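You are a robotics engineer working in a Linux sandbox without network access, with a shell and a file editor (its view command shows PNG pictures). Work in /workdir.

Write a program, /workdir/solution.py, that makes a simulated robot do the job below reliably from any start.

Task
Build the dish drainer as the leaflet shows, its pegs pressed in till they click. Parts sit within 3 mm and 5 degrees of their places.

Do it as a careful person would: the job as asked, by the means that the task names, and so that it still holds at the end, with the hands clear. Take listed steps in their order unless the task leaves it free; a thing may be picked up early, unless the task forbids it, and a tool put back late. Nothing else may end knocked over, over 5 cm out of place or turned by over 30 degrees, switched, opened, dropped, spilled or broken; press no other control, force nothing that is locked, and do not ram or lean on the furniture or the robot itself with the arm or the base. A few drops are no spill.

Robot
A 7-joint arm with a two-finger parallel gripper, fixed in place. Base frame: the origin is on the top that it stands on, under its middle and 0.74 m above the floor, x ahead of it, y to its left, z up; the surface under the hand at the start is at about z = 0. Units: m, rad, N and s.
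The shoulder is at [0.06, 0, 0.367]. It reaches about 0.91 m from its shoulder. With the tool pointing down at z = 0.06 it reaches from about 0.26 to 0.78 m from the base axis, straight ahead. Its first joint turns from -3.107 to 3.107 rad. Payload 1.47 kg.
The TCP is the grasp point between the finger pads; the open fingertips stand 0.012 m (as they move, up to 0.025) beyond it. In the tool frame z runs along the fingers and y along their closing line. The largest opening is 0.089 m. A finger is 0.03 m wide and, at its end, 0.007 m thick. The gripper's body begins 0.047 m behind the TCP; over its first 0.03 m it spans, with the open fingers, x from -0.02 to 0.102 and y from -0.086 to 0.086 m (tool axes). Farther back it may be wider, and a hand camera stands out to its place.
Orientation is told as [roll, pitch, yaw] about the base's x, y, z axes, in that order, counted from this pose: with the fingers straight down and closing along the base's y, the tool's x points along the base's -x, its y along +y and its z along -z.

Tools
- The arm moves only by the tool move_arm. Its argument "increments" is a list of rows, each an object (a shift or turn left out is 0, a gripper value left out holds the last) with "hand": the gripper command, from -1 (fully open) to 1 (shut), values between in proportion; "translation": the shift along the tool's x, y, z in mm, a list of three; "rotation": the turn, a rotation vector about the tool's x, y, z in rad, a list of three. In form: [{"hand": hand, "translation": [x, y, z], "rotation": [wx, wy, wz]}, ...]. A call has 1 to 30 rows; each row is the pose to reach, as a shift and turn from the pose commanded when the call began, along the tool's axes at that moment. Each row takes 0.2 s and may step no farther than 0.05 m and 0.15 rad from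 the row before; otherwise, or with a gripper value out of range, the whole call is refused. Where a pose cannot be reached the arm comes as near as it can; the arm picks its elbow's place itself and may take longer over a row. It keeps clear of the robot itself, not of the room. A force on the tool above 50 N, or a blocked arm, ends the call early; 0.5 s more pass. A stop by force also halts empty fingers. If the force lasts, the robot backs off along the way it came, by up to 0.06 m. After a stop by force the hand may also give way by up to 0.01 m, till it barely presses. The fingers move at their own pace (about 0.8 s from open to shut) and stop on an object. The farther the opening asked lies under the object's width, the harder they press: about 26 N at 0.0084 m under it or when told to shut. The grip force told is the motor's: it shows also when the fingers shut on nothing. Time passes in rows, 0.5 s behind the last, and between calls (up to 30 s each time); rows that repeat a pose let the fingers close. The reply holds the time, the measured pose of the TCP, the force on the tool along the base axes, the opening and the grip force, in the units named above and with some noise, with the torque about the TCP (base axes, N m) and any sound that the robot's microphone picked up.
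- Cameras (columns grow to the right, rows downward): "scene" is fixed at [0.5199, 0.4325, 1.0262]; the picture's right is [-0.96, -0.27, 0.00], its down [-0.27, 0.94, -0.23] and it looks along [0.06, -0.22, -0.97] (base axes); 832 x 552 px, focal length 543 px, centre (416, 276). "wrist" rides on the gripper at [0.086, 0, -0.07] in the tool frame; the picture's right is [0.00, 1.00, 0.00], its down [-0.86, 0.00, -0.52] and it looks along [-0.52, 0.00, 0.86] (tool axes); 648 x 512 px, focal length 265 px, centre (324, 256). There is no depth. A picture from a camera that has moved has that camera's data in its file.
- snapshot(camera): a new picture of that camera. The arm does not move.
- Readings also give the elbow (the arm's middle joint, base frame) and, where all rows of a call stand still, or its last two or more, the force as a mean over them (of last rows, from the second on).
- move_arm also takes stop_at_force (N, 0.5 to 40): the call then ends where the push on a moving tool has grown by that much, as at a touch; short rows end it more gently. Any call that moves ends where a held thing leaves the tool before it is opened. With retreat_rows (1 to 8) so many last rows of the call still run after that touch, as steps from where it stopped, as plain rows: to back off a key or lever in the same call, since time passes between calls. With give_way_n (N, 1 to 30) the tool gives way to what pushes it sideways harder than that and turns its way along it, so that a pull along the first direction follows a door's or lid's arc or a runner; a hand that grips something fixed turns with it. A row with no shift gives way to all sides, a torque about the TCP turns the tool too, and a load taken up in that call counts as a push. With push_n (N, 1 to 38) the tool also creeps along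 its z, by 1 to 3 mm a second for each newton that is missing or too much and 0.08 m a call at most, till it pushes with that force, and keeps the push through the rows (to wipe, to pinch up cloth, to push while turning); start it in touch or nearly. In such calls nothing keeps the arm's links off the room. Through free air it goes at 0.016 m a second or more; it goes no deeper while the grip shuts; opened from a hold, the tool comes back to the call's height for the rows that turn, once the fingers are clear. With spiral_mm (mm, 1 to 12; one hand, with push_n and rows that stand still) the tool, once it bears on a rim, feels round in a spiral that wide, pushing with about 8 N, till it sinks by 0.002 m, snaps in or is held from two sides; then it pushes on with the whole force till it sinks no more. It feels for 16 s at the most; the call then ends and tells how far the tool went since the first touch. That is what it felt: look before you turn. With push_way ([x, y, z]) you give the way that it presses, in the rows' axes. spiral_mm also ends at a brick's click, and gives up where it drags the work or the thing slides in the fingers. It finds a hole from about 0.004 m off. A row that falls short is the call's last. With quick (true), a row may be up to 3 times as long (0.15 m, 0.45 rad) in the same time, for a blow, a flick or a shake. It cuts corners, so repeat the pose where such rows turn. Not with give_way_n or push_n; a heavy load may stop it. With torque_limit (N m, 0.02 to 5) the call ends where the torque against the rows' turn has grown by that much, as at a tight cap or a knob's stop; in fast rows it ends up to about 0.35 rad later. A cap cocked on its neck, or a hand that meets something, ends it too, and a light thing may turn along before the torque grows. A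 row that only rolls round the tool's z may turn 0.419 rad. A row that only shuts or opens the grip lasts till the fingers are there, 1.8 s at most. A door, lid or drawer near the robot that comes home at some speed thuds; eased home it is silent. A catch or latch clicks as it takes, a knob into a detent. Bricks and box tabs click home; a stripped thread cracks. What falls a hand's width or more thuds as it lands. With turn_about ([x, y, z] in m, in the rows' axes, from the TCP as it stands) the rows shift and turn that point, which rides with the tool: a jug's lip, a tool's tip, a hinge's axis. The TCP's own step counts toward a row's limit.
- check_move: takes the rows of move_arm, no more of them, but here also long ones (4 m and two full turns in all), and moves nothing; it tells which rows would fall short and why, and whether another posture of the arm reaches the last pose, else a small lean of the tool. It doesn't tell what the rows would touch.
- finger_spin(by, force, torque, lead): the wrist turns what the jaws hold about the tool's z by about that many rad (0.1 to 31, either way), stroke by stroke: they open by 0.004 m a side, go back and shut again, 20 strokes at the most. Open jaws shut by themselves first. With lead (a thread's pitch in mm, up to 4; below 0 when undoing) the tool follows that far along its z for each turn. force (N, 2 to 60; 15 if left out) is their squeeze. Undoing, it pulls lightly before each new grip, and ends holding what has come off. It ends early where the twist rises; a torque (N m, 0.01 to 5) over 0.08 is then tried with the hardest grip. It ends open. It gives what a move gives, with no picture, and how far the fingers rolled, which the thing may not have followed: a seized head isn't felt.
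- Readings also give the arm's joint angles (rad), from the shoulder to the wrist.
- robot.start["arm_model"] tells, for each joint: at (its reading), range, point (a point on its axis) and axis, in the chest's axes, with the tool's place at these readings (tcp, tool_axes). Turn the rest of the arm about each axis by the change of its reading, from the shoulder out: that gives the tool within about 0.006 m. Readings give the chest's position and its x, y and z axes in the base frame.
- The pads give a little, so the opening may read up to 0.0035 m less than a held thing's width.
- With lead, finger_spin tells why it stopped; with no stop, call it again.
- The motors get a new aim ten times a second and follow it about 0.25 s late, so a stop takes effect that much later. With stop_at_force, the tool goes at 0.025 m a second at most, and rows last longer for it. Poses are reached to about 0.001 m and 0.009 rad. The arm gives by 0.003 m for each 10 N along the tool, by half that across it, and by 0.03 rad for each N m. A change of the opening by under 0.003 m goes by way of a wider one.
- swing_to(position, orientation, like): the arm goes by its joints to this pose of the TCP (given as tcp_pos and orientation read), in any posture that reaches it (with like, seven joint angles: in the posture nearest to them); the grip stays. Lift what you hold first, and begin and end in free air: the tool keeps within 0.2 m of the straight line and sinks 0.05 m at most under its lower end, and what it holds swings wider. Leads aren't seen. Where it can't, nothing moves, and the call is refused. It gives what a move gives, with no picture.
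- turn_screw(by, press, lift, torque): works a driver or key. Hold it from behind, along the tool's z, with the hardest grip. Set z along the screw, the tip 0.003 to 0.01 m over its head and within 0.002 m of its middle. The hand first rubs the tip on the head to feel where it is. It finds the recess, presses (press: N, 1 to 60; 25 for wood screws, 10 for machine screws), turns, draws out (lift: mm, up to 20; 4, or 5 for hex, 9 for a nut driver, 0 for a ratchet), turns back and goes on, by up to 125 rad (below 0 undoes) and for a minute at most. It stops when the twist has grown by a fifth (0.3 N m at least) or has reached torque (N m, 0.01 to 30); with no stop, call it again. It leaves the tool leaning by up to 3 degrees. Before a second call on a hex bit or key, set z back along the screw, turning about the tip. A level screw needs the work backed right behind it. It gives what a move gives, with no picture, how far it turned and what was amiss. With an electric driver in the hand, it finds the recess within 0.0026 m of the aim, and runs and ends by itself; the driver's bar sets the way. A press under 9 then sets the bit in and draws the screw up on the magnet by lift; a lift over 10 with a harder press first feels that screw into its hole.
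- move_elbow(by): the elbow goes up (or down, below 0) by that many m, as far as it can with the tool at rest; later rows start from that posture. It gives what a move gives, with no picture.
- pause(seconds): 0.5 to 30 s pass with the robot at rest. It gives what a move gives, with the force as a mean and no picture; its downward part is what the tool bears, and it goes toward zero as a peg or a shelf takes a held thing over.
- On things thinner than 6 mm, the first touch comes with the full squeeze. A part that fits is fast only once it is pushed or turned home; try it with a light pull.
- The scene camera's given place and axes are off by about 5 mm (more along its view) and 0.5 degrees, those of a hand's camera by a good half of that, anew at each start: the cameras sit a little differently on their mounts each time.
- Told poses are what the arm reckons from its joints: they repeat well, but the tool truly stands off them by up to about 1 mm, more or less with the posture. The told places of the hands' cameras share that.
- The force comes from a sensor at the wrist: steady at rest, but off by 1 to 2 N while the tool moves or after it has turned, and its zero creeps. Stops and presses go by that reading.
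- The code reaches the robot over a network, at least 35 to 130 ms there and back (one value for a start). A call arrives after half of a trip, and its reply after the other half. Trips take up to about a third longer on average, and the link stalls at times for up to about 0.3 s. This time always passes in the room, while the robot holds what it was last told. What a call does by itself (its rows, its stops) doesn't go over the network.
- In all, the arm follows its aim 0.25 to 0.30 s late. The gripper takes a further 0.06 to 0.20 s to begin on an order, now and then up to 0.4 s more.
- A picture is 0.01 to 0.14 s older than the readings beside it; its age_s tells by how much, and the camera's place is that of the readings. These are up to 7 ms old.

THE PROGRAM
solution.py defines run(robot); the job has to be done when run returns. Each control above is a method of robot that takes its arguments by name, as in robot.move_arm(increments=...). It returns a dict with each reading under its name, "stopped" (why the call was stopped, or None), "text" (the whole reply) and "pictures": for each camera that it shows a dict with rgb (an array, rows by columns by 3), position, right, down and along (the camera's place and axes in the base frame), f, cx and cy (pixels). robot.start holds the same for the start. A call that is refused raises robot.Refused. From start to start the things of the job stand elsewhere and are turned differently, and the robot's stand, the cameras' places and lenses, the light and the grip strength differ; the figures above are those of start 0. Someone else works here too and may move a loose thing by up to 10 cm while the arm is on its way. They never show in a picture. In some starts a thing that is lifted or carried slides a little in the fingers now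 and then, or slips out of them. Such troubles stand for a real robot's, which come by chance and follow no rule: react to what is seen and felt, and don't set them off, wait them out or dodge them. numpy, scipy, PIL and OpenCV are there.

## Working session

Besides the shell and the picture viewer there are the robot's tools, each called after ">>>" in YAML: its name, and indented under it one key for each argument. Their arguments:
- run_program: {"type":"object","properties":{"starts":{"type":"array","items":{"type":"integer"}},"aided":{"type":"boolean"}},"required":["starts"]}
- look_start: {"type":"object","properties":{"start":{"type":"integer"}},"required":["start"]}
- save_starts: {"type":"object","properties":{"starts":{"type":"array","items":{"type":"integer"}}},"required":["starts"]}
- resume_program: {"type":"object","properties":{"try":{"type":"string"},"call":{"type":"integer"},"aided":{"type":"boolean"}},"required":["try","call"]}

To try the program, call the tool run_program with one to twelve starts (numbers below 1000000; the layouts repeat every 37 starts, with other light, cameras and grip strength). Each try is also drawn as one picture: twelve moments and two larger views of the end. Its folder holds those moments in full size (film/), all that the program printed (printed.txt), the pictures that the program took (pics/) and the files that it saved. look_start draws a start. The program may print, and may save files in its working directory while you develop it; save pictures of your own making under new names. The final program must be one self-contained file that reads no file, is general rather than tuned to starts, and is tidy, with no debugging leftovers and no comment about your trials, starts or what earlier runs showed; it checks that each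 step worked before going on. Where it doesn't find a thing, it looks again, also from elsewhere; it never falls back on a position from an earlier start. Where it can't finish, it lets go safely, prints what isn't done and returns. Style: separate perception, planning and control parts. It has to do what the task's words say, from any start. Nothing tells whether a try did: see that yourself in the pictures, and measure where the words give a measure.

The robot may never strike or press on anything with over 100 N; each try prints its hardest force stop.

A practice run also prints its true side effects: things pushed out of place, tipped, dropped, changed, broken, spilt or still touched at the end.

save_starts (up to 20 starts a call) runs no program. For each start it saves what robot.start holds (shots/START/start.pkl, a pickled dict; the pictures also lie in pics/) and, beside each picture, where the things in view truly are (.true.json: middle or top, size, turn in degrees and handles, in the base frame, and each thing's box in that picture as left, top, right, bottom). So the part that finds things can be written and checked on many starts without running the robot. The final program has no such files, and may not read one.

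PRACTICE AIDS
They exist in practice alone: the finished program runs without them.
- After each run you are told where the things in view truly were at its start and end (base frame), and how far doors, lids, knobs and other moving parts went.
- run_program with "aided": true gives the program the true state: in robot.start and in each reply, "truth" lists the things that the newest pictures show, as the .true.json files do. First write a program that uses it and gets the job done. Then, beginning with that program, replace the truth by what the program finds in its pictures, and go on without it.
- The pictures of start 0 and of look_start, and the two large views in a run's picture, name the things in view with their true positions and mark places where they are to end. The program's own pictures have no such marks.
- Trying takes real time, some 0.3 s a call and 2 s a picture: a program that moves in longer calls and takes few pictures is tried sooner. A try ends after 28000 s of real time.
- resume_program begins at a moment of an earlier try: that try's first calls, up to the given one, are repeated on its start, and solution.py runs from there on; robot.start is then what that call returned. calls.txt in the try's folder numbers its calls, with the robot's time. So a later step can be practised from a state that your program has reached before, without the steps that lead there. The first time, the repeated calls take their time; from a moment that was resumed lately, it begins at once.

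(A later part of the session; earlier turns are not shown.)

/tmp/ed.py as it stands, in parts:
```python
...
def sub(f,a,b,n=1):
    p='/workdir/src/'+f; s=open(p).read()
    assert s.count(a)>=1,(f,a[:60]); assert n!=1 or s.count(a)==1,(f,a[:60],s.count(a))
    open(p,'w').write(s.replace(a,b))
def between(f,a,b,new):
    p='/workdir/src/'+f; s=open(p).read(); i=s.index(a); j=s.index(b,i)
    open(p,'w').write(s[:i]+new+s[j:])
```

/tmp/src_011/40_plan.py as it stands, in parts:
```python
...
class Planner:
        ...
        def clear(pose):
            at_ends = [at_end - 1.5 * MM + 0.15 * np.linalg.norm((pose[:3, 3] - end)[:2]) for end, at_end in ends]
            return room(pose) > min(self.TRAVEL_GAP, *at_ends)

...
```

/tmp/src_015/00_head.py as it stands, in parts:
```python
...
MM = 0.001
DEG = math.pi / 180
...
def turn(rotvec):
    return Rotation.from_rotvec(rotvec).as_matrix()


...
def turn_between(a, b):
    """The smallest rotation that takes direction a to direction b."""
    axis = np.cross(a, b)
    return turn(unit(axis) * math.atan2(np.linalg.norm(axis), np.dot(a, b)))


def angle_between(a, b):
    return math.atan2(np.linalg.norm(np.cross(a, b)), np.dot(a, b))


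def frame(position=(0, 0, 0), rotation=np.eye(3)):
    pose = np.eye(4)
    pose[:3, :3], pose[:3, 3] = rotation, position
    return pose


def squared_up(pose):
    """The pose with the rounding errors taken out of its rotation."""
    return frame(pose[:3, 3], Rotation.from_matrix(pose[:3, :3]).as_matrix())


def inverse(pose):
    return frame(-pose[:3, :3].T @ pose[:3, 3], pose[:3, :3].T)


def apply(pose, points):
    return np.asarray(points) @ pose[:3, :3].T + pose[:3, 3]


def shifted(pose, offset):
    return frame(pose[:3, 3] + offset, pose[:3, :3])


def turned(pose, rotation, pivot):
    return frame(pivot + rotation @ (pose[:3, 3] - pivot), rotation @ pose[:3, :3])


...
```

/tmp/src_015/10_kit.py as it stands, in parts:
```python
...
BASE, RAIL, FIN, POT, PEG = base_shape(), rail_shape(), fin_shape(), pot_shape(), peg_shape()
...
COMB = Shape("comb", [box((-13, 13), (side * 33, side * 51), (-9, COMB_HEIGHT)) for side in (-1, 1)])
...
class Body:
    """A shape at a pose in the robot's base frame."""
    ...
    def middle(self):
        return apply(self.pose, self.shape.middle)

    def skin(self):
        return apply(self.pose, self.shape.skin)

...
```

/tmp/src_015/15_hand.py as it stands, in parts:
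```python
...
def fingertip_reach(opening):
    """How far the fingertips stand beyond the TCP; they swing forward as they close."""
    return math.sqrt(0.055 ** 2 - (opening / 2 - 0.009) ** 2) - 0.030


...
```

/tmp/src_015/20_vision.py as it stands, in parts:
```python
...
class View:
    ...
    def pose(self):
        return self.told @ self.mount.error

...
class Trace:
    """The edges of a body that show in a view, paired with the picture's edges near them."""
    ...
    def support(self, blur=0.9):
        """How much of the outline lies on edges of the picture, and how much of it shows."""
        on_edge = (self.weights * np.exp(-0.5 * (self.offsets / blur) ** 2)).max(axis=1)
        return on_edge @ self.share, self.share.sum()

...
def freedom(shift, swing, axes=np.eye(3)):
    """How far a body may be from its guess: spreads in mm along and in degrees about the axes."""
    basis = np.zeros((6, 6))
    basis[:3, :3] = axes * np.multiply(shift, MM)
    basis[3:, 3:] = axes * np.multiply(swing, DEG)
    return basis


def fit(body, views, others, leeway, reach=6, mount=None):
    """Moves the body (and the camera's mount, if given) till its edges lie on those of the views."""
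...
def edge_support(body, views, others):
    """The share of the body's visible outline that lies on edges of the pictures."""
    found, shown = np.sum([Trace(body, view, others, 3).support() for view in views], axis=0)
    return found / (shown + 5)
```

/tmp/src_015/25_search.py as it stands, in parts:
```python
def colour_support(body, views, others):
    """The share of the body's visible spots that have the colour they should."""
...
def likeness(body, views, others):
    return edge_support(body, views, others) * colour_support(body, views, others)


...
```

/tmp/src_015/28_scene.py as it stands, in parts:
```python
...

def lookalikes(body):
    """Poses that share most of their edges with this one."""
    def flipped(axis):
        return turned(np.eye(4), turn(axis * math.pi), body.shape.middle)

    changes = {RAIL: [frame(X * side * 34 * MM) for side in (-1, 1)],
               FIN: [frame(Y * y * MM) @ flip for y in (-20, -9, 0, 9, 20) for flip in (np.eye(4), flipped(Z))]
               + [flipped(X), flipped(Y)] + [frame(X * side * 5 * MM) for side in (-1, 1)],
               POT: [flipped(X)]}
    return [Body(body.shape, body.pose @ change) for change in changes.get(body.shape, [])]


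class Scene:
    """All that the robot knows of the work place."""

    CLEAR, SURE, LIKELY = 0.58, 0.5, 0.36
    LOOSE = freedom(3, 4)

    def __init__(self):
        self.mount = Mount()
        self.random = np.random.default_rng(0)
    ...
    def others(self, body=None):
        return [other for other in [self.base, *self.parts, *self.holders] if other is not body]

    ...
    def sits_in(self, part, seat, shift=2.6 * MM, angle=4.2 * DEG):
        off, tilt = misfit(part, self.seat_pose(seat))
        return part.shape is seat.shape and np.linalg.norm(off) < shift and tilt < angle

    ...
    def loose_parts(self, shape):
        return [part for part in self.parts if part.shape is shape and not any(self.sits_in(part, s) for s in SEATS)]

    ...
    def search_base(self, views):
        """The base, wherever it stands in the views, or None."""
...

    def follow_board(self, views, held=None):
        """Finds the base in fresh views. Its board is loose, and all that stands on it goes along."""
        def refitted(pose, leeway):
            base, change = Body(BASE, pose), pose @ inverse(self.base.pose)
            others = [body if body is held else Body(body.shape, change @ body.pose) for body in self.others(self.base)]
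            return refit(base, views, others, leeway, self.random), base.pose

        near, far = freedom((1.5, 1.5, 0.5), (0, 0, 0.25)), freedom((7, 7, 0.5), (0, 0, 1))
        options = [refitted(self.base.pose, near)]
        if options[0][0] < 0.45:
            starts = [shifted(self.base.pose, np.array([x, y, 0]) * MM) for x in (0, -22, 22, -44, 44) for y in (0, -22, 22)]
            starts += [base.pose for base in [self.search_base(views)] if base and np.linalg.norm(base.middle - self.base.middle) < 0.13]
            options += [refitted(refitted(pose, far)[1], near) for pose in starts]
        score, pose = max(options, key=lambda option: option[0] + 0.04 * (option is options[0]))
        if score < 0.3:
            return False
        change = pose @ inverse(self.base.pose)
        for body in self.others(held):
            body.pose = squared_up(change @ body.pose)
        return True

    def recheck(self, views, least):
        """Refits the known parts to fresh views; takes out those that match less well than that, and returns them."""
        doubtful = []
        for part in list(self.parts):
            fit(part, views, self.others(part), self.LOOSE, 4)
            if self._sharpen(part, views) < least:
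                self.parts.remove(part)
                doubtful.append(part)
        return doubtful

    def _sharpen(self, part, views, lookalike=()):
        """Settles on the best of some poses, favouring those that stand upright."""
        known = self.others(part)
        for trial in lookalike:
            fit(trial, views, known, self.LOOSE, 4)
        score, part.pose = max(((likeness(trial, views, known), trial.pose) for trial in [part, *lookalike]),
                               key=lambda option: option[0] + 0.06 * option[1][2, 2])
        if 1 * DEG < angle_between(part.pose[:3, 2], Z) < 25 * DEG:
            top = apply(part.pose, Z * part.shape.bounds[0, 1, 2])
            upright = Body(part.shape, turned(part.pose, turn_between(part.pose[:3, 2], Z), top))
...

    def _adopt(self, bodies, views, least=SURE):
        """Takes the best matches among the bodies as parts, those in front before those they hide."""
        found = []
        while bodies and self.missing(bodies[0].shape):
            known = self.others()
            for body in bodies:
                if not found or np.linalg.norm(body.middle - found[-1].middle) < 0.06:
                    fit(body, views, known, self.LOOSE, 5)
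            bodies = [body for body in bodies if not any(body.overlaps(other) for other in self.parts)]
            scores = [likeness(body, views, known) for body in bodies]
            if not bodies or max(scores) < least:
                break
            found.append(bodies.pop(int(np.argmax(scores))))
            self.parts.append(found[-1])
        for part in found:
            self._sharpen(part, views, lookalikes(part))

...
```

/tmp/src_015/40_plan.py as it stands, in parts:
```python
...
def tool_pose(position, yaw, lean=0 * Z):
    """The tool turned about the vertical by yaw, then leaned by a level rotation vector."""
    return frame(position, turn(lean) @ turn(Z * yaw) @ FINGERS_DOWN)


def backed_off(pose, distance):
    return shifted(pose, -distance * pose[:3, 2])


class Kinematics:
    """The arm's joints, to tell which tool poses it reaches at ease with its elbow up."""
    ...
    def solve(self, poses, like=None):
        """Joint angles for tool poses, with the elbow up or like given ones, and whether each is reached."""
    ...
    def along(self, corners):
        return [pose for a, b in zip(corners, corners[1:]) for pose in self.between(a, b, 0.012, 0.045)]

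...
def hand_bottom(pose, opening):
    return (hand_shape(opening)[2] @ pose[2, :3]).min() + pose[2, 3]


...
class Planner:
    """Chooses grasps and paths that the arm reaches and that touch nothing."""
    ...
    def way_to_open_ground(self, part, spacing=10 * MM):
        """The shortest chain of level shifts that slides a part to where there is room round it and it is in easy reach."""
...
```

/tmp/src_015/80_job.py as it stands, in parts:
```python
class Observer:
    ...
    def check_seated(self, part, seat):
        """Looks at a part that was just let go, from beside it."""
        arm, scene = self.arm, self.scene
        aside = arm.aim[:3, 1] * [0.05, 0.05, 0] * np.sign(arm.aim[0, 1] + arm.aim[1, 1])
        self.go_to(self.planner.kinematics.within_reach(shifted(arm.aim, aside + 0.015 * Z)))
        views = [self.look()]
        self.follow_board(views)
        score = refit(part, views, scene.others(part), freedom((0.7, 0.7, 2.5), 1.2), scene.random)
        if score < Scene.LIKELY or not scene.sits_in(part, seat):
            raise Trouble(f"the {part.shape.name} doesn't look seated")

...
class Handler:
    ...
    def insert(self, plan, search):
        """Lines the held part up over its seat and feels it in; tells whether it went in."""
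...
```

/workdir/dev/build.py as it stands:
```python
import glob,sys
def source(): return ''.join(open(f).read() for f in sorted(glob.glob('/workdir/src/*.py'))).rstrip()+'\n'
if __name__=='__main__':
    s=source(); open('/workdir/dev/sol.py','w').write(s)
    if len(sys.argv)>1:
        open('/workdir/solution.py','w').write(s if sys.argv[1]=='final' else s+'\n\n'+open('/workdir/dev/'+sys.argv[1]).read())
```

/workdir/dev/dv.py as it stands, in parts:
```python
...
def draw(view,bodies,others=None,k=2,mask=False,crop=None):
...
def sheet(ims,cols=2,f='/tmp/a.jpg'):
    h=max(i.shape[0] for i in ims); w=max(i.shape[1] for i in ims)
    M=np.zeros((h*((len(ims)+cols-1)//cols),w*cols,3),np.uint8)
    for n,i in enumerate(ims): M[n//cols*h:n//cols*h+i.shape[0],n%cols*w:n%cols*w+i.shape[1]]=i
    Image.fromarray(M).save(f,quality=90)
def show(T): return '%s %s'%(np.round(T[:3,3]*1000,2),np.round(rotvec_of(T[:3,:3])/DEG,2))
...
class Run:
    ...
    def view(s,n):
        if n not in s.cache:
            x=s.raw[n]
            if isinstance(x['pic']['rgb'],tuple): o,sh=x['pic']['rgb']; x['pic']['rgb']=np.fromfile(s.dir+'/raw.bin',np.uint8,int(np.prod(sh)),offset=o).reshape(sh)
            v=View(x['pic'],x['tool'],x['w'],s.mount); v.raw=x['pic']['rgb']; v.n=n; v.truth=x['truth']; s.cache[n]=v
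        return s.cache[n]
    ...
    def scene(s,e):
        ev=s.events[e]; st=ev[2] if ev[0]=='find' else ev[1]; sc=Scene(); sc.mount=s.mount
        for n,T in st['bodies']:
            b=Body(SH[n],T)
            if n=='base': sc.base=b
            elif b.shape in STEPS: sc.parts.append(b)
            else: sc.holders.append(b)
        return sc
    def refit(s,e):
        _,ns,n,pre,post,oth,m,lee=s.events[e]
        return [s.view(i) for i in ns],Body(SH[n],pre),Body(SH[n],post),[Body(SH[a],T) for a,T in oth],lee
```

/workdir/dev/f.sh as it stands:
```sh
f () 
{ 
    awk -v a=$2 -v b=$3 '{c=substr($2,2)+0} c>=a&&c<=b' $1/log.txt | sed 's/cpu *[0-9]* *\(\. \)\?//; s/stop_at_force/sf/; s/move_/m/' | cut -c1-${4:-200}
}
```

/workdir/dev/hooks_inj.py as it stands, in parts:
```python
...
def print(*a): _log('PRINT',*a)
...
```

```bash
cd /workdir/runs; . ../dev/f.sh; f 015_start13 224 241 220 | grep -v "swing\|REFIT.*base"; echo;  f 015_start13 258 274 220 | grep -v "swing\|REFIT.*base\| peg \| rail \| pot "; echo; f 015_start5 328 343 220 | grep -v "swing\|REFIT.*base\| peg \| rail \| pot "
```

```text
347.9 c224 m 3  [0.6023, -0.0502, 0.1513] F [0.0, 0.1, -0.2] w 0.018 0.1 q3 -0.03 lag [-0.1, 0.3, 0.1]
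348.8 c225 m 1  [0.6019, -0.0504, 0.1659] F [-0.2, 0.0, -0.3] w 0.018 0.0 q3 -0.033 lag [-0.5, 0.1, -0.3]
349.9 c227 REFIT e48 check_seated fin 0.69 d [-0.3, -0.0, -1.9] [-0.0, -0.2, 0.1] err [-0.8, 0.9, -2.6] tilt 0.2/0
349.9 c227 PLAN e49 fin [870.0, -6.0, 47.0] hold [0.0, 0.0, 79.0] depth 15 cant 23 open 24 pick (90, [-1.0, -23.0]) place (90, [0.0, 0.0]) 
353.2 c228 m 1  [0.6525, -0.0507, 0.1662] F [-0.3, 0.0, -0.1] w 0.024 0.0 q3 0.012 lag [0.1, -0.1, 0.0]
356.0 c230 m 2  [0.8499, -0.005, 0.124] F [-0.1, -0.1, -0.2] w 0.024 0.0 q3 -0.017 lag [-0.2, 0.0, -0.0]
356.0 c231 REFIT e50 check_before_taking fin 0.63 d [0.2, 1.4, -0.3] [0.1, -0.0, 0.2] err [-0.2, 0.6, -1.1] tilt 0.4/0
357.3 c232 m 2  [0.8542, -0.0035, 0.1128] F [-0.3, -0.4, -0.1] w 0.024 0.1 q3 -0.019 lag [-0.7, 0.4, 0.2]
358.9 c233 m 5 {'sf': 8} [0.8635, -0.004, 0.0933] F [0.0, 0.3, 0.0] w 0.024 0.1 q3 -0.021 lag [-0.3, 0.5, 0.2]
360.7 c234 m 1  [0.8627, -0.0041, 0.0931] F [-2.5, -0.4, 0.7] w 0.0115 12.7 q3 -0.016 lag [-1.1, 0.4, -0.0]
361.7 c235 m 2 {'sf': 8} [0.8618, -0.0044, 0.1003] F [-2.8, 0.0, -1.4] w 0.0115 11.5 q3 -0.014 lag [-2.0, 0.1, -1.8]
363.2 c236 m 4 {'sf': 12} [0.8636, -0.0043, 0.1199] F [-0.1, 0.3, -0.5] w 0.0 20.8 q3 -0.016
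363.2 c236 PRINT Looking again: the fin slipped out of the fingers.
364.4 c237 m 1  [0.864, -0.0046, 0.1212] F [-0.1, 0.0, -0.1] w 0.018 0.1 q3 -0.016 lag [0.2, -0.1, 0.1]
366.8 c238 m 9 {'sf': 20} [0.8458, -0.0038, 0.1621] F [0.3, 0.0, -0.1] w 0.018 0.0 q3 -0.019 lag [-0.5, 0.3, -0.5]
368.0 c239 m 2  [0.8461, -0.0036, 0.2118] F [0.0, 0.0, -0.1] w 0.0888 0.0 q3 -0.024 lag [-0.2, 0.5, -0.6]
370.5 c241 TRUTH elsewhere plate fin [0.87, -0.005, 0.048] 180.0 0

391.3 c259 FOUND e52 {}
391.3 c259 fin 0.65 [502.0, -51.0, 65.0] err [-0.4, 0.6, -1.1] tilt 0.1/0
391.3 c259 fin 0.76 [536.0, -51.0, 65.0] err [-0.3, 0.7, -0.9] tilt 0.5/0
391.3 c259 fin 0.66 [603.0, -52.0, 65.0] err [-0.7, 0.3, -1.1] tilt 0.1/0
391.3 c259 fin 0.64 [569.0, -51.0, 65.0] err [-0.7, 0.4, -1.0] tilt 0.0/0
391.3 c259 fin 0.77 [870.0, -5.0, 46.0] err [-0.1, 0.2, -1.5] tilt 0.2/0
391.3 c259 PLAN e53 fin [870.0, -5.0, 46.0] hold [0.0, 0.0, 79.0] depth 15 cant -23 open 24 pick (270, [-0.0, -23.0]) place (270, [0.0, 0.0]) 
399.0 c260 m 1  [0.5496, -0.0196, 0.2022] F [0.0, 0.8, 0.0] w 0.0235 0.1 q3 -0.012 lag [-0.0, 0.3, -0.2]
402.7 c262 m 2  [0.8506, -0.0045, 0.1227] F [0.4, 0.5, -0.1] w 0.0235 0.1 q3 0.026 lag [0.4, -0.0, -0.5]
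402.7 c263 REFIT e54 check_before_taking fin 0.74 d [0.1, -0.6, -0.2] [0.2, 0.1, 0.0] err [0.1, -0.3, -1.7] tilt 0.0/0
404.0 c264 m 2  [0.8551, -0.0053, 0.1118] F [0.1, 0.4, 0.3] w 0.0235 0.0 q3 0.028 lag [0.0, 0.1, -0.2]
405.6 c265 m 5 {'sf': 8} [0.8634, -0.005, 0.0931] F [0.1, 0.0, 0.0] w 0.0235 0.0 q3 0.03 lag [0.1, 0.4, 0.2]
406.7 c266 m 1  [0.8628, -0.0047, 0.0935] F [-1.6, -0.2, 0.7] w 0.0115 9.7 q3 0.03 lag [-0.5, 0.7, 0.6]
407.7 c267 m 2 {'sf': 8} [0.8621, -0.0052, 0.1012] F [-2.1, 0.0, -1.1] w 0.0113 8.7 q3 0.031 lag [-1.2, 0.2, -0.7]
409.3 c268 m 4 {'sf': 12} [0.8634, -0.0049, 0.1205] F [0.1, 0.1, -0.4] w 0.006 12.0 q3 0.035 lag [0.1, 0.5, -0.4]
411.0 c269 m 5  [0.8405, -0.0094, 0.1314] F [0.1, 0.1, 0.0] w 0.0127 0.1 q3 0.038
411.0 c269 PRINT Looking again: INJECTED drop of fin at row 1 [0.858, -0.01, 0.086].
412.1 c270 m 1  [0.8405, -0.0094, 0.1314] F [0.1, 0.1, 0.0] w 0.0228 0.0 q3 0.038 lag [-0.2, 0.5, -0.1]
414.5 c271 m 9 {'sf': 20} [0.8245, -0.0095, 0.1736] F [-0.1, -0.1, 0.1] w 0.0228 0.1 q3 0.044 lag [-0.3, 0.4, 0.0]
416.0 c272 m 1  [0.8249, -0.0104, 0.2122] F [0.0, -0.2, 0.1] w 0.0888 0.2 q3 0.047 lag [0.1, -0.5, 0.3]
418.6 c274 TRUTH elsewhere plate fin [0.925, 0.001, 0.009] 180.0 82

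554.3 c328 m 1  [0.5512, 0.0801, 0.2024] F [-0.3, -0.2, -0.6] w 0.0885 0.0 q3 0.035 lag [0.6, 0.2, 0.3]
557.5 c330 FOUND e60 {}
557.5 c330 fin 0.84 [537.0, -1.0, 65.0] err [0.8, 0.3, -0.7] tilt 0.1/0
557.5 c330 fin 0.68 [605.0, -1.0, 65.0] err [0.7, 0.2, -0.7] tilt 0.2/0
557.5 c330 fin 0.66 [503.0, -2.0, 65.0] err [0.8, 0.1, -0.8] tilt 0.1/0
557.5 c330 fin 0.69 [571.0, -1.0, 65.0] err [0.6, 0.3, -0.8] tilt 0.1/0
557.5 c330 fin 0.68 [879.0, 57.0, 34.0] err [0.0, -0.0, -0.7] tilt 90.4/90
557.5 c330 PLAN e61 fin [879.0, 57.0, 34.0] hold [0.0, 20.0, 79.0] depth 15 cant 48 open 37 pick (261, [-8.0, -42.0]) place (90, [0.0, 0.0]) 
566.5 c331 m 1  [0.551, 0.0299, 0.2022] F [0.2, -0.3, 0.3] w 0.0365 0.1 q3 -0.009 lag [0.4, -0.0, 0.1]
570.1 c333 m 4  [0.8154, 0.0476, 0.0716] F [0.2, 0.2, -0.7] w 0.0365 0.0 q3 -0.368 lag [0.1, -0.4, 0.2]
570.1 c334 REFIT e62 check_before_taking fin 0.67 d [0.8, -0.8, -0.4] [-0.3, 0.2, -0.7] err [0.8, -0.8, -1.1] tilt 90.6/90
571.7 c335 m 2  [0.8243, 0.0452, 0.0626] F [-0.1, -0.4, -0.5] w 0.0365 0.1 q3 -0.342 lag [0.4, 0.2, 0.9]
573.4 c336 m 5 {'sf': 8} [0.8373, 0.0426, 0.0458] F [0.2, 0.2, 0.1] w 0.0365 0.1 q3 -0.307 lag [-0.2, 0.0, 0.4]
576.6 c337 m 12 {'sf': 6} [0.8551, 0.0397, 0.0895] F [0.1, -0.1, 0.2] w 0.0365 0.0 q3 -0.218 lag [0.5, -0.2, 0.1]
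578.1 c338 m 1  [0.8551, 0.0397, 0.0895] F [0.1, -0.1, 0.1] w 0.0 15.8 q3 -0.218 lag [0.5, -0.2, 0.1]
578.1 c338 PRINT Looking again: the fingers didn't close on the fin.
579.4 c339 m 1  [0.855, 0.0397, 0.0894] F [0.1, -0.1, 0.1] w 0.0179 0.0 q3 -0.218 lag [0.4, -0.2, 0.0]
581.9 c340 m 9 {'sf': 20} [0.8247, 0.0451, 0.1229] F [-0.4, 0.3, -0.3] w 0.0179 0.1 q3 -0.286 lag [0.1, 0.2, 0.4]
583.4 c341 m 3  [0.825, 0.045, 0.2126] F [-0.4, 0.1, 0.1] w 0.0885 0.0 q3 -0.173 lag [0.4, 0.1, 0.6]
585.5 c343 TRUTH elsewhere plate fin [0.931, 0.051, 0.008] -180.0 83
```

View /workdir/runs/015_start13/film.png

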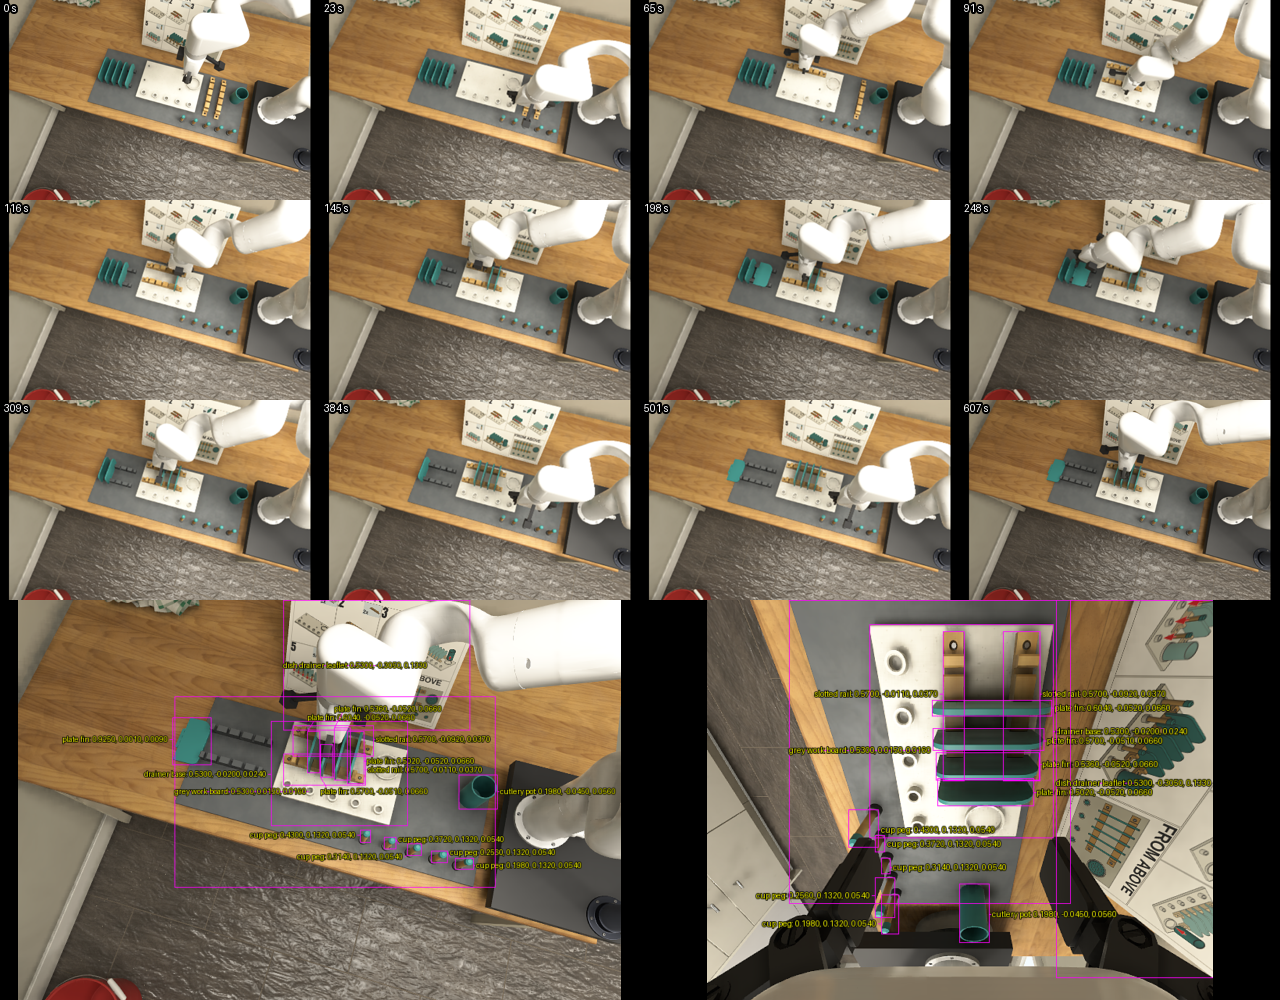

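```bash
cd /workdir/runs; . ../dev/f.sh; f 015_start9 246 268 200 | grep -v "swing\| peg \| rail \| pot "; cat > /tmp/t1.py <<'E'
from dv import *
R=Run('015_start9'); V,pre,post,oth,lee=R.refit(56)
print(pre.shape.name,show(pre.pose),show(post.pose),[o.shape.name for o in oth])
v=V[0]
for b in (pre,post): print(edge_support(b,V,oth),colour_support(b,V,oth),Trace(b,v,oth,3).support())
R2=Run('015_start12'); V2,pre2,post2,oth2,lee2=R2.refit(22)
print(pre2.shape.name,show(post2.pose))
fl=Body(FIN,post2.pose@frame(rotation=turn(Z*math.pi))); fit(fl,V2,oth2,freedom(1,1),4)
print(likeness(post2,V2,oth2),likeness(fl,V2,oth2))
sheet([draw(v,[pre],oth,k=1),draw(V2[0],[post2],oth2,k=1)])
E
cd /workdir/dev; ./py /tmp/t1.py
```

```text
386.1 c247 REFIT e51 refitted base 0.68 d [-0.0, 0.3, 0.1] [0.0, 0.0, -0.1] err [0.0, -0.7, -2.0] tilt 0.0/0
386.1 c247 FOUND e52 {}
386.1 c247 fin 0.69 [502.0, -2.0, 65.0] err [0.5, -0.8, -0.9] tilt 0.1/0
386.1 c247 fin 0.82 [536.0, -2.0, 65.0] err [0.2, -0.6, -0.7] tilt 0.3/0
386.1 c247 fin 0.72 [570.0, -2.0, 65.0] err [0.4, -0.8, -0.7] tilt 0.2/0
386.1 c247 fin 0.65 [605.0, -3.0, 65.0] err [0.6, -0.6, -0.8] tilt 0.2/0
386.1 c247 fin 0.78 [638.0, -2.0, 70.0] err [0.5, -1.2, -0.6] tilt 5.7/6
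386.1 c247 PLAN e53 fin [638.0, -2.0, 70.0] hold [0.0, 0.0, 64.0] depth 30 cant 0 open 17 pick (90, [6.0, -0.0]) place (90, [0.0, 0.0]) 
390.2 c248 m 1  [0.5501, 0.0286, 0.2021] F [0.6, 0.1, -0.3] w 0.0168 0.1 q3 -0.059 lag [0.1, -0.4, 0.2]
393.8 c250 m 2  [0.6384, -0.0107, 0.1517] F [0.0, 0.0, -0.1] w 0.0168 0.1 q3 0.026 lag [0.2, -0.4, 0.3]
393.8 c251 REFIT e54 check_before_taking fin 0.75 d [-0.3, 0.4, -0.1] [-0.0, 0.0, -0.1] err [0.2, -0.8, -0.7] tilt 5.7/6
395.1 c252 m 2  [0.6384, -0.0078, 0.1393] F [0.0, 0.0, 0.0] w 0.0168 0.0 q3 0.026 lag [0.4, 0.9, -0.0]
397.4 c253 m 8 {'sf': 8} [0.6374, -0.0062, 0.1037] F [-0.2, 0.0, 0.0] w 0.0168 0.0 q3 0.028 lag [-0.3, -0.2, 0.1]
398.6 c254 m 1  [0.6384, -0.006, 0.1037] F [0.0, 0.1, 0.0] w 0.0061 27.6 q3 0.028 lag [0.7, 0.0, 0.1]
400.5 c255 m 6 {'sf': 12} [0.6376, -0.0058, 0.132] F [0.1, 0.1, -0.7] w 0.0061 26.9 q3 0.023 lag [-0.1, 0.2, 0.4]
402.0 c256 m 4  [0.6386, -0.0028, 0.1325] F [0.0, 0.2, -0.5] w 0.0061 27.3 q3 -0.042 lag [0.6, -0.0, 0.8]
402.0 c257 HELD e55 fin 0.64 d [-0.3, 0.1, 2.0] err [0.4, -0.7, 0.7] tilt 0.2/0
402.0 c257 REFIT e56 refitted base 0.24 d [0.2, -0.3, 0.1] [0.0, 0.0, -0.1] err [0.2, -1.0, -1.9] tilt 0.0/0
402.0 c257 BOARD True [-34.6, -3.7, 2.1] err [-34.6, -4.4, 0.1] tilt 0.0/0
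406.8 c258 m 4  [0.6068, -0.0061, 0.135] F [5.4, 0.3, -1.2] w 0.0061 26.7 q3 -0.045 lag [3.1, -0.1, 2.5]
407.6 c259 m 1  [0.6067, -0.0061, 0.1351] F [5.1, -0.1, -0.5] w 0.0061 27.3 q3 -0.045 lag [3.0, -0.1, 2.6]
408.5 c260 m 1  [0.6054, -0.006, 0.1353] F [8.0, -0.2, -1.7] w 0.0061 27.1 q3 -0.047 lag [4.8, -0.1, 2.8]
409.4 c261 m 1  [0.6053, -0.006, 0.1356] F [7.8, -0.3, -1.2] w 0.0061 27.4 q3 -0.047 lag [4.7, -0.1, 3.1]
410.7 c262 m 8 {'sf': 8} [0.6063, -0.0061, 0.1303] F [1.1, -0.2, -0.1] w 0.0061 27.4 q3 -0.047 stopped in row 4: FORCE lag [0.0, 0.0, 0.0]
412.0 c263 m 7 {'sf': 13} [0.6094, -0.0057, 0.1302] F [-0.2, -0.1, 1.1] w 0.0061 27.4 q3 -0.047 stopped in row 4: FORCE lag [0.0, 0.0, 0.0]
412.0 c263 INSERT False fin [6.7, 0.3, 31.4] 
413.1 c264 m 2 {'sf': 20} [0.6121, -0.0056, 0.1302] F [-2.8, 0.4, 11.7] w 0.0061 26.8 q3 -0.047 lag [2.7, 0.1, 7.4]
414.3 c265 m 3  [0.6064, -0.0059, 0.1328] F [4.9, 0.4, -1.4] w 0.0061 27.2 q3 -0.049 lag [2.7, 0.1, 1.0]
415.2 c266 m 1  [0.6064, -0.0059, 0.1329] F [4.7, 0.3, -1.1] w 0.0061 27.1 q3 -0.049 lag [2.7, 0.1, 1.1]
416.0 c267 m 1  [0.6063, -0.006, 0.133] F [4.5, 0.3, -0.9] w 0.0061 27.5 q3 -0.049 lag [2.6, 0.0, 1.2]
416.0 c268 HELD e57 fin 0.60 d [0.2, -0.3, -0.4] err [-0.1, -0.2, -0.2] tilt 1.7/2
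416.0 c268 REFIT e58 refitted base 0.20 d [-0.7, -0.1, 0.0] [0.0, 0.0, -0.0] err [-35.3, -4.4, 0.2] tilt 0.0/0
416.0 c268 BOARD True [34.5, 3.8, -2.3] err [-0.1, -0.6, -2.2] tilt 0.0/0
base [530.    29.28  22.19] [ 0.    0.   -0.01] [530.23  28.95  22.28] [ 0.    0.   -0.06] ['peg', 'peg', 'peg', 'peg', 'peg', 'pot', 'fin', 'fin', 'fin', 'rail', 'rail', 'fin', 'fin', 'peg holder', 'peg holder', 'peg holder', 'peg holder', 'peg holder', 'comb', 'comb', 'comb', 'comb', 'comb']
0.7093942943907909 0.3297385772069295 (np.float64(142.07972022615118), np.float64(195.28314485975037))
0.736844604431386 0.3297385772069295 (np.float64(145.29840425530986), np.float64(192.19002267436684))
fin [502.32 -50.95  33.88] [-0.57 -0.42  0.11]
0.5323604183678431 0.645716842092741
```

View /tmp/a.jpg

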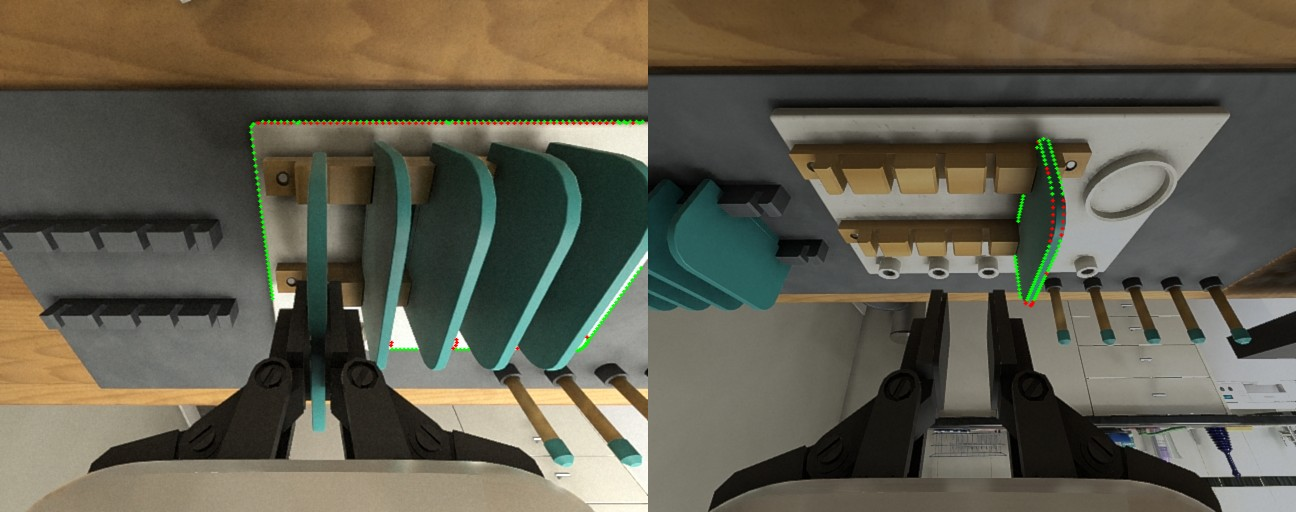

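```bash
cat > /tmp/t2.py <<'E'
from dv import *
import multiprocessing as mp
def job(d):
    R=Run(d); out=[]; fl=[]
    rnd=np.random.default_rng(0)
    for e,ev in enumerate(R.events):
        if ev[0]!='refit': continue
        if ev[2]=='base' and len(ev[1])==1:
            V,pre,post,oth,lee=R.refit(e)
            es=edge_support(post,V,oth); alt=0
            if e%3==0:
                for x,y in ((-34,0),(34,0),(0,22),(0,-22),(-22,0),(22,0)):
                    b=Body(BASE,shifted(post.pose,np.array([x,y,0])*MM)); ch=b.pose@inverse(post.pose); o2=[Body(o.shape,ch@o.pose) for o in oth]
                    refit(b,V,o2,freedom((7,7,.5),(0,0,1)),rnd)
                    if np.linalg.norm(b.middle-post.middle)>0.005: alt=max(alt,edge_support(b,V,o2))
            out.append((es,colour_support(post,V,oth),alt,Trace(post,V[0],oth,3).support()[1]))
        if ev[2]=='fin' and ev[7] is not None:
            V,pre,post,oth,lee=R.refit(e)
            f=Body(FIN,post.pose@frame(rotation=turn(Z*math.pi))); fit(f,V,oth,lee,5)
            fl.append((d,e,round(post.middle[0],3),round(post.pose[2,2],2),round(likeness(post,V,oth),2),round(likeness(f,V,oth),2)))
        R.cache.clear()
    return out,fl
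if __name__=='__main__':
    ds=[os.path.basename(d) for d in sorted(glob.glob('/workdir/runs/01[45]_*'))]
    with mp.Pool(4) as p: res=p.map(job,ds)
    A=np.array([o for r in res for o in r[0]])
    print('edge',np.percentile(A[:,0],[0,1,5,50]),'colour',np.percentile(A[:,1],[0,1,5,50]),'shown',np.percentile(A[:,3],[0,1,5,50]))
    B=A[A[:,2]>0]; print('alt',np.percentile(B[:,2],[50,90,99,100]),'margin',np.percentile(B[:,0]-B[:,2],[0,1,5,50]))
    print(A[np.argsort(A[:,0])[:8]])
    F=[f for r in res for f in r[1]]
    for name,sel in (('seated',[f for f in F if f[2]<0.66 and f[3]>0.99]),('comb',[f for f in F if f[2]>0.7 and f[3]>0.99]),('odd',[f for f in F if f[3]<=0.99])):
        m=np.array([f[4]-f[5] for f in sel]); print(name,len(sel),np.percentile(m,[0,2,5,25,50]))
        print(sorted(sel,key=lambda f:f[4]-f[5])[:5])
E
cd /workdir/dev; nproc; free -g | head -2; time ./py /tmp/t2.py
```

```text
2
               total        used        free      shared  buff/cache   available
Mem:               3           0           3           0           0           3
edge [0.4433 0.5757 0.6147 0.7859] colour [0.3297 0.4806 0.6118 0.7774] shown [107.6512 118.3565 145.6894 238.7458]
alt [0.363  0.5762 0.8174 0.8296] margin [-0.0832 -0.0758  0.0628  0.3332]
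[[  0.4433   0.45     0.     178.7479]
 [  0.5377   0.8818   0.     270.6181]
 [  0.5546   0.7909   0.     242.5013]
 [  0.561    0.7909   0.     215.9875]
 [  0.5801   0.8861   0.     278.7835]
 [  0.5867   0.7111   0.2347 249.0016]
 [  0.5891   0.7499   0.     213.4936]
 [  0.5913   0.87     0.     274.4932]]
seated 78 [-0.12    0.044   0.1085  0.1425  0.17  ]
[('015_start12', 22, np.float64(0.502), np.float64(1.0), np.float64(0.53), np.float64(0.65)), ('015_start9', 54, np.float64(0.638), np.float64(1.0), np.float64(0.75), np.float64(0.76)), ('015_start12', 38, np.float64(0.57), np.float64(1.0), np.float64(0.71), np.float64(0.62)), ('015_start5', 26, np.float64(0.502), np.float64(1.0), np.float64(0.63), np.float64(0.53)), ('015_start12', 44, np.float64(0.604), np.float64(1.0), np.float64(0.69), np.float64(0.58))]
comb 86 [-0.02   -0.003   0.015   0.0525  0.1   ]
[('015_start12', 24, np.float64(0.768), np.float64(1.0), np.float64(0.75), np.float64(0.77)), ('015_start12', 28, np.float64(0.768), np.float64(1.0), np.float64(0.72), np.float64(0.73)), ('015_start12', 14, np.float64(0.734), np.float64(1.0), np.float64(0.71), np.float64(0.71)), ('015_start13', 14, np.float64(0.734), np.float64(1.0), np.float64(0.73), np.float64(0.73)), ('015_start13', 20, np.float64(0.768), np.float64(1.0), np.float64(0.73), np.float64(0.72))]
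odd 16 [-0.14   -0.128  -0.11    0.0925  0.13  ]
[('015_start5', 62, np.float64(0.88), np.float64(-0.01), np.float64(0.67), np.float64(0.81)), ('015_start12', 18, np.float64(0.687), np.float64(0.34), np.float64(0.59), np.float64(0.69)), ('014_start48', 38, np.float64(0.88), np.float64(0.98), np.float64(0.4), np.float64(0.34)), ('015_start9', 36, np.float64(0.685), np.float64(0.55), np.float64(0.73), np.float64(0.66)), ('015_start5', 22, np.float64(0.687), np.float64(0.51), np.float64(0.78), np.float64(0.68))]
real	0m44.205s
user	1m23.609s
sys	0m2.288s
```

```bash
cat > /tmp/t3.py <<'E'
from dv import *
for d,e in (('015_start12',16),('015_start5',60)):
    R=Run(d); V=[R.view(n) for n in R.events[e][1]]; sc=R.scene(e)
    part=[p for p in sc.parts if p.shape is FIN and p.pose[2,2]<0.9][0]
    print(d,len(V),show(part.pose),likeness(part,V,sc.others(part)))
    for t in lookalikes(part):
        p0=t.pose; fit(t,V,sc.others(part),Scene.LOOSE,4); print('   ',show(inverse(part.pose)@p0),'->',show(inverse(part.pose)@t.pose),'%.2f'%likeness(t,V,sc.others(part)))
E
cd /workdir/dev; time ./py /tmp/t3.py
```

```text
015_start12 8 [711.79  21.5   30.14] [  89.52   21.76 -127.17] 0.6587451831529713
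    [  0. -20.   0.] [0. 0. 0.] -> [ -0.09 -15.    -0.  ] [ 0.23 -0.09 -0.16] 0.42
    [  0. -20.   0.] [  0.  -0. 180.] -> [ -0.12 -14.41   0.07] [ -0.01  -0.71 179.97] 0.32
    [ 0. -9.  0.] [0. 0. 0.] -> [-0.09 -6.43  0.01] [-0.36 -0.14 -0.33] 0.52
    [ 0. -9.  0.] [  0.  -0. 180.] -> [-0.14 -3.99  0.1 ] [   0.05    1.3  -179.29] 0.49
    [0. 0. 0.] [0. 0. 0.] -> [ 0.01 -0.   -0.  ] [-0.01 -0.03 -0.01] 0.66
    [0. 0. 0.] [  0.  -0. 180.] -> [ 0.14  0.18 -0.19] [ -0.39   0.11 179.71] 0.77
    [0. 9. 0.] [0. 0. 0.] -> [ 0.19  1.   -0.17] [-0.43 -0.06 -0.3 ] 0.58
    [0. 9. 0.] [  0.  -0. 180.] -> [ 0.17  1.39 -0.15] [ -0.33   0.44 179.46] 0.64
    [-0. 20.  0.] [0. 0. 0.] -> [ 0.26 17.68 -0.24] [-0.61 -0.08 -0.46] 0.30
    [-0. 20.  0.] [  0.  -0. 180.] -> [ 0.31 17.93 -0.34] [ -0.18   1.09 179.51] 0.34
    [ 0.   0.  61.5] [180.  -0.   0.] -> [ 0.13  0.29 61.54] [179.85   0.23  -0.37] 0.47
    [ 0.  -0.  61.5] [  0. 180.  -0.] -> [ 0.16  0.23 61.53] [  -0.12 -179.81    0.46] 0.47
    [-5.  0.  0.] [0. 0. 0.] -> [ 0.01 -0.01 -0.01] [-0.03 -0.04 -0.01] 0.66
    [5. 0. 0.] [0. 0. 0.] -> [-0.    0.03  0.03] [ 0.07  0.05 -0.01] 0.66
015_start5 8 [909.34  51.91  34.54] [-123.08   11.15  122.32] 0.683423246684448
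    [ -0. -20.   0.] [0. 0. 0.] -> [ -0.49 -12.67   0.04] [-0.09  0.25 -1.16] 0.51
    [ -0. -20.   0.] [  0.  -0. 180.] -> [ -1.05 -20.89   0.23] [  0.74   0.56 177.97] 0.27
    [ 0. -9. -0.] [0. 0. 0.] -> [-0.24 -8.03  0.05] [-0.34  0.15 -0.48] 0.56
    [ 0. -9. -0.] [  0.  -0. 180.] -> [-0.02  0.15 -0.03] [  0.21   0.06 179.55] 0.82
    [0. 0. 0.] [0. 0. 0.] -> [ 0.06 -0.01 -0.01] [ 0.   -0.05 -0.  ] 0.68
    [0. 0. 0.] [  0.  -0. 180.] -> [-0.03  0.18 -0.03] [  0.16   0.08 179.54] 0.82
    [-0.  9.  0.] [0. 0. 0.] -> [-0.    5.27 -0.04] [-0.33  0.43 -0.83] 0.47
    [-0.  9.  0.] [  0.  -0. 180.] -> [-0.03  5.27 -0.03] [  0.08   0.63 179.05] 0.55
    [ 0. 20. -0.] [0. 0. 0.] -> [-0.08 15.01 -0.09] [-0.76  0.27 -1.04] 0.31
    [ 0. 20. -0.] [  0.  -0. 180.] -> [-0.08 15.56  0.03] [  -0.19    0.06 -179.56] 0.38
    [-0.   0.  61.5] [180.  -0.  -0.] -> [ 0.42  0.93 61.47] [179.35  -2.08  -0.68] 0.45
    [-0.   0.  61.5] [  0. 180.  -0.] -> [ 0.14  0.32 61.54] [  -0.53 -179.57    0.32] 0.45
    [-5.  0.  0.] [0. 0. 0.] -> [-0.01  0.    0.01] [ 0.   -0.03 -0.  ] 0.68
    [ 5.  0. -0.] [0. 0. 0.] -> [ 0.29 -0.1  -0.28] [-0.15  4.37 -0.68] 0.61
real	0m3.152s
user	0m3.058s
sys	0m0.092s
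```

```bash
cat > /tmp/e1.py <<'E'
import sys; sys.path.insert(0,'/tmp')
from ed import *
between('28_scene.py','def lookalikes(body):','class Scene:','''def flipped(body, axis):
    """The body turned half round one of its own axes."""
    return Body(body.shape, body.pose @ turned(np.eye(4), turn(axis * math.pi), body.shape.middle))


def lookalikes(body):
    """Poses that share most of their edges with this one."""
    def moved(original, *shifts):
        return [Body(body.shape, original.pose @ frame(shift * MM)) for shift in shifts]

    if body.shape is FIN:
        return (moved(body, -20 * Y, -9 * Y, 9 * Y, 20 * Y, -5 * X, 5 * X) + [flipped(body, X), flipped(body, Y)]
                + moved(flipped(body, Z), -20 * Y, -9 * Y, 0 * Y, 9 * Y, 20 * Y))
    return moved(body, -34 * X, 34 * X) if body.shape is RAIL else [flipped(body, X)] if body.shape is POT else []


def reversals(body):
    """A fin the wrong way round differs only in its top corners."""
    return [flipped(body, Z)] if body.shape is FIN else []


''')
between('28_scene.py','    def follow_board(self, views, held=None):','    def _adopt(self','''    def follow_board(self, views, held=None):
        """Finds the base in fresh views. Its board is loose, and all that stands on it goes along.

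        The base is judged by its edges alone, as the arm's shadow may lie on it.
        """
        def refitted(pose, leeway):
            base, change = Body(BASE, pose), pose @ inverse(self.base.pose)
            others = [body if body is held else Body(body.shape, change @ body.pose) for body in self.others(self.base)]
            refit(base, views, others, leeway, self.random)
            return edge_support(base, views, others), base.pose

        near, far = freedom((1.5, 1.5, 0.5), (0, 0, 0.25)), freedom((7, 7, 0.5), (0, 0, 1))
        options = [refitted(self.base.pose, near)]
        if options[0][0] < self.SURE:
            starts = [shifted(self.base.pose, np.array([x, y, 0]) * MM) for x in (0, -22, 22, -44, 44) for y in (0, -22, 22)]
            starts += [base.pose for base in [self.search_base(views)] if base and np.linalg.norm(base.middle - self.base.middle) < 0.13]
            options += [refitted(refitted(pose, far)[1], near) for pose in starts]
        score, pose = max(options, key=lambda option: option[0] + 0.15 * (option is options[0]))
        if score < self.LIKELY:
            return False
        change = pose @ inverse(self.base.pose)
        for body in self.others(held):
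            body.pose = squared_up(change @ body.pose)
        return True

    def recheck(self, views, least):
        """Refits the known parts to fresh views; takes out those that match less well than that, and returns them."""
        doubtful = []
        for part in list(self.parts):
            fit(part, views, self.others(part), self.LOOSE, 4)
            if self.settle(part, views, reversals) < least:
                self.parts.remove(part)
                doubtful.append(part)
        return doubtful

    def settle(self, part, views, rivals):
        """Moves a part on to rival poses while they match better, favouring those that stand upright; tells its match."""
        known = self.others(part)
        for _ in range(4):
            trials = [part] + rivals(part)
            for trial in trials[1:]:
                fit(trial, views, known, self.LOOSE, 4)
            scores = [likeness(trial, views, known) for trial in trials]
            best = np.argmax([score + 0.06 * trial.pose[2, 2] + 0.02 * (trial is part) for score, trial in zip(scores, trials)])
            part.pose, score = trials[best].pose, scores[best]
            if best == 0:
                break
        if 1 * DEG < angle_between(part.pose[:3, 2], Z) < 25 * DEG:
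            top = apply(part.pose, Z * part.shape.bounds[0, 1, 2])
            upright = Body(part.shape, turned(part.pose, turn_between(part.pose[:3, 2], Z), top))
            fit(upright, views, known, freedom(3, (0.2, 0.2, 2)), 4)
            if likeness(upright, views, known) > score - 0.04:
                part.pose = upright.pose
        return score

''')
sub('28_scene.py','self._sharpen(part, views, lookalikes(part))','self.settle(part, views, lookalikes)')
sub('80_job.py','''        if score < Scene.LIKELY or not scene.sits_in(part, seat):
''','''        reversed_fits = any(likeness(rival, views, scene.others(part)) > score for rival in reversals(part))
        if score < Scene.LIKELY or reversed_fits or not scene.sits_in(part, seat):
''')
E
python3 /tmp/e1.py
cat > /tmp/t4.py <<'E'
from dv import *
def lastplan(R): return max(e for e,ev in enumerate(R.events) if ev[0]=='plan')
for d in ('015_start4','015_start13','015_start5'):
    R=Run(d); e=lastplan(R); sc=R.scene(e); K=Kinematics(R.start); P=Planner(K,sc)
    for part in sc.loose_parts(FIN):
        print(d,show(part.pose),part.middle,part.pose[:3,2],part.pose[2,0]); sk=part.skin(); print(sk.min(0),sk.max(0))
        print('way',len(P.way_to_open_ground(part)),P.way_to_open_ground(part)[-1:])
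    print([np.round(h.pose[:3,3],3).tolist() for h in sc.holders if h.shape is COMB])
for x in np.arange(0.87,0.95,0.01):
    out=[]
    for lean in range(30,76,5):
        tool=backed_off(tool_pose((x,0.0,0.014),math.pi,-Y*lean*DEG),fingertip_reach(0)); tool=shifted(tool,(0.014-hand_bottom(tool,0))*Z)
        r=[]
        for lo in (0.62,0.4,0.2):
            K.low[3]=lo; r.append(int(K.solve([tool])[1][0]))
        out.append('%d:%d'%(lean,sum(r)))
    print('%.2f'%x,*out)
print(R.start['arm_model']['range'])
E
cd /workdir/dev; ./py /tmp/t4.py
```

```text
015_start4 [717.22  46.97  13.95] [  0.02 -61.15  -0.15] [0.6903 0.047  0.0288] [-0.8759  0.001   0.4825] 0.8758835203667807
[ 0.6548 -0.015   0.0074] [0.7257 0.109  0.0502]
way 0 []
[[0.734, 0.045, 0.017], [0.768, 0.045, 0.017], [0.802, 0.045, 0.017], [0.836, 0.045, 0.017], [0.87, 0.045, 0.017]]
015_start13 [954.75   0.21   3.03] [ -1.29 -81.75  -0.77] [0.9243 0.0009 0.0074] [-0.9894  0.0237  0.1432] 0.9896585483872304
[ 0.8847 -0.0618 -0.0013] [0.9637 0.0633 0.0162]
way 0 []
[[0.734, -0.005, 0.016], [0.767, -0.005, 0.016], [0.802, -0.005, 0.016], [0.835, -0.005, 0.016], [0.87, -0.005, 0.015]]
015_start5 [961.96  54.21   3.44] [  3.92 -83.12   3.37] [0.9315 0.0517 0.0071] [-0.9895 -0.0824  0.1184] 0.9929032571443617
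[ 0.8888 -0.0112 -0.0008] [0.9725 0.116  0.0152]
way 0 []
[[0.734, 0.045, 0.017], [0.769, 0.045, 0.017], [0.802, 0.045, 0.017], [0.836, 0.045, 0.018], [0.87, 0.045, 0.018]]
0.87 30:3 35:3 40:3 45:3 50:3 55:3 60:3 65:3 70:3 75:3
0.88 30:3 35:3 40:3 45:3 50:3 55:3 60:3 65:3 70:3 75:3
0.89 30:2 35:3 40:3 45:3 50:3 55:3 60:3 65:3 70:3 75:3
0.90 30:0 35:3 40:3 45:3 50:3 55:3 60:3 65:3 70:3 75:0
0.91 30:0 35:0 40:3 45:3 50:3 55:3 60:3 65:3 70:0 75:0
0.92 30:0 35:0 40:0 45:2 50:3 55:3 60:2 65:0 70:0 75:0
0.93 30:0 35:0 40:0 45:0 50:0 55:0 60:0 65:0 70:0 75:0
0.94 30:0 35:0 40:0 45:0 50:0 55:0 60:0 65:0 70:0 75:0
[[-3.05433, 3.05433], [-2.02458, 2.05949], [-3.05433, 3.05433], [-0.05236, 3.15905], [-3.05433, 3.05433], [-1.65806, 3.10669], [-3.05433, 3.05433]]
```

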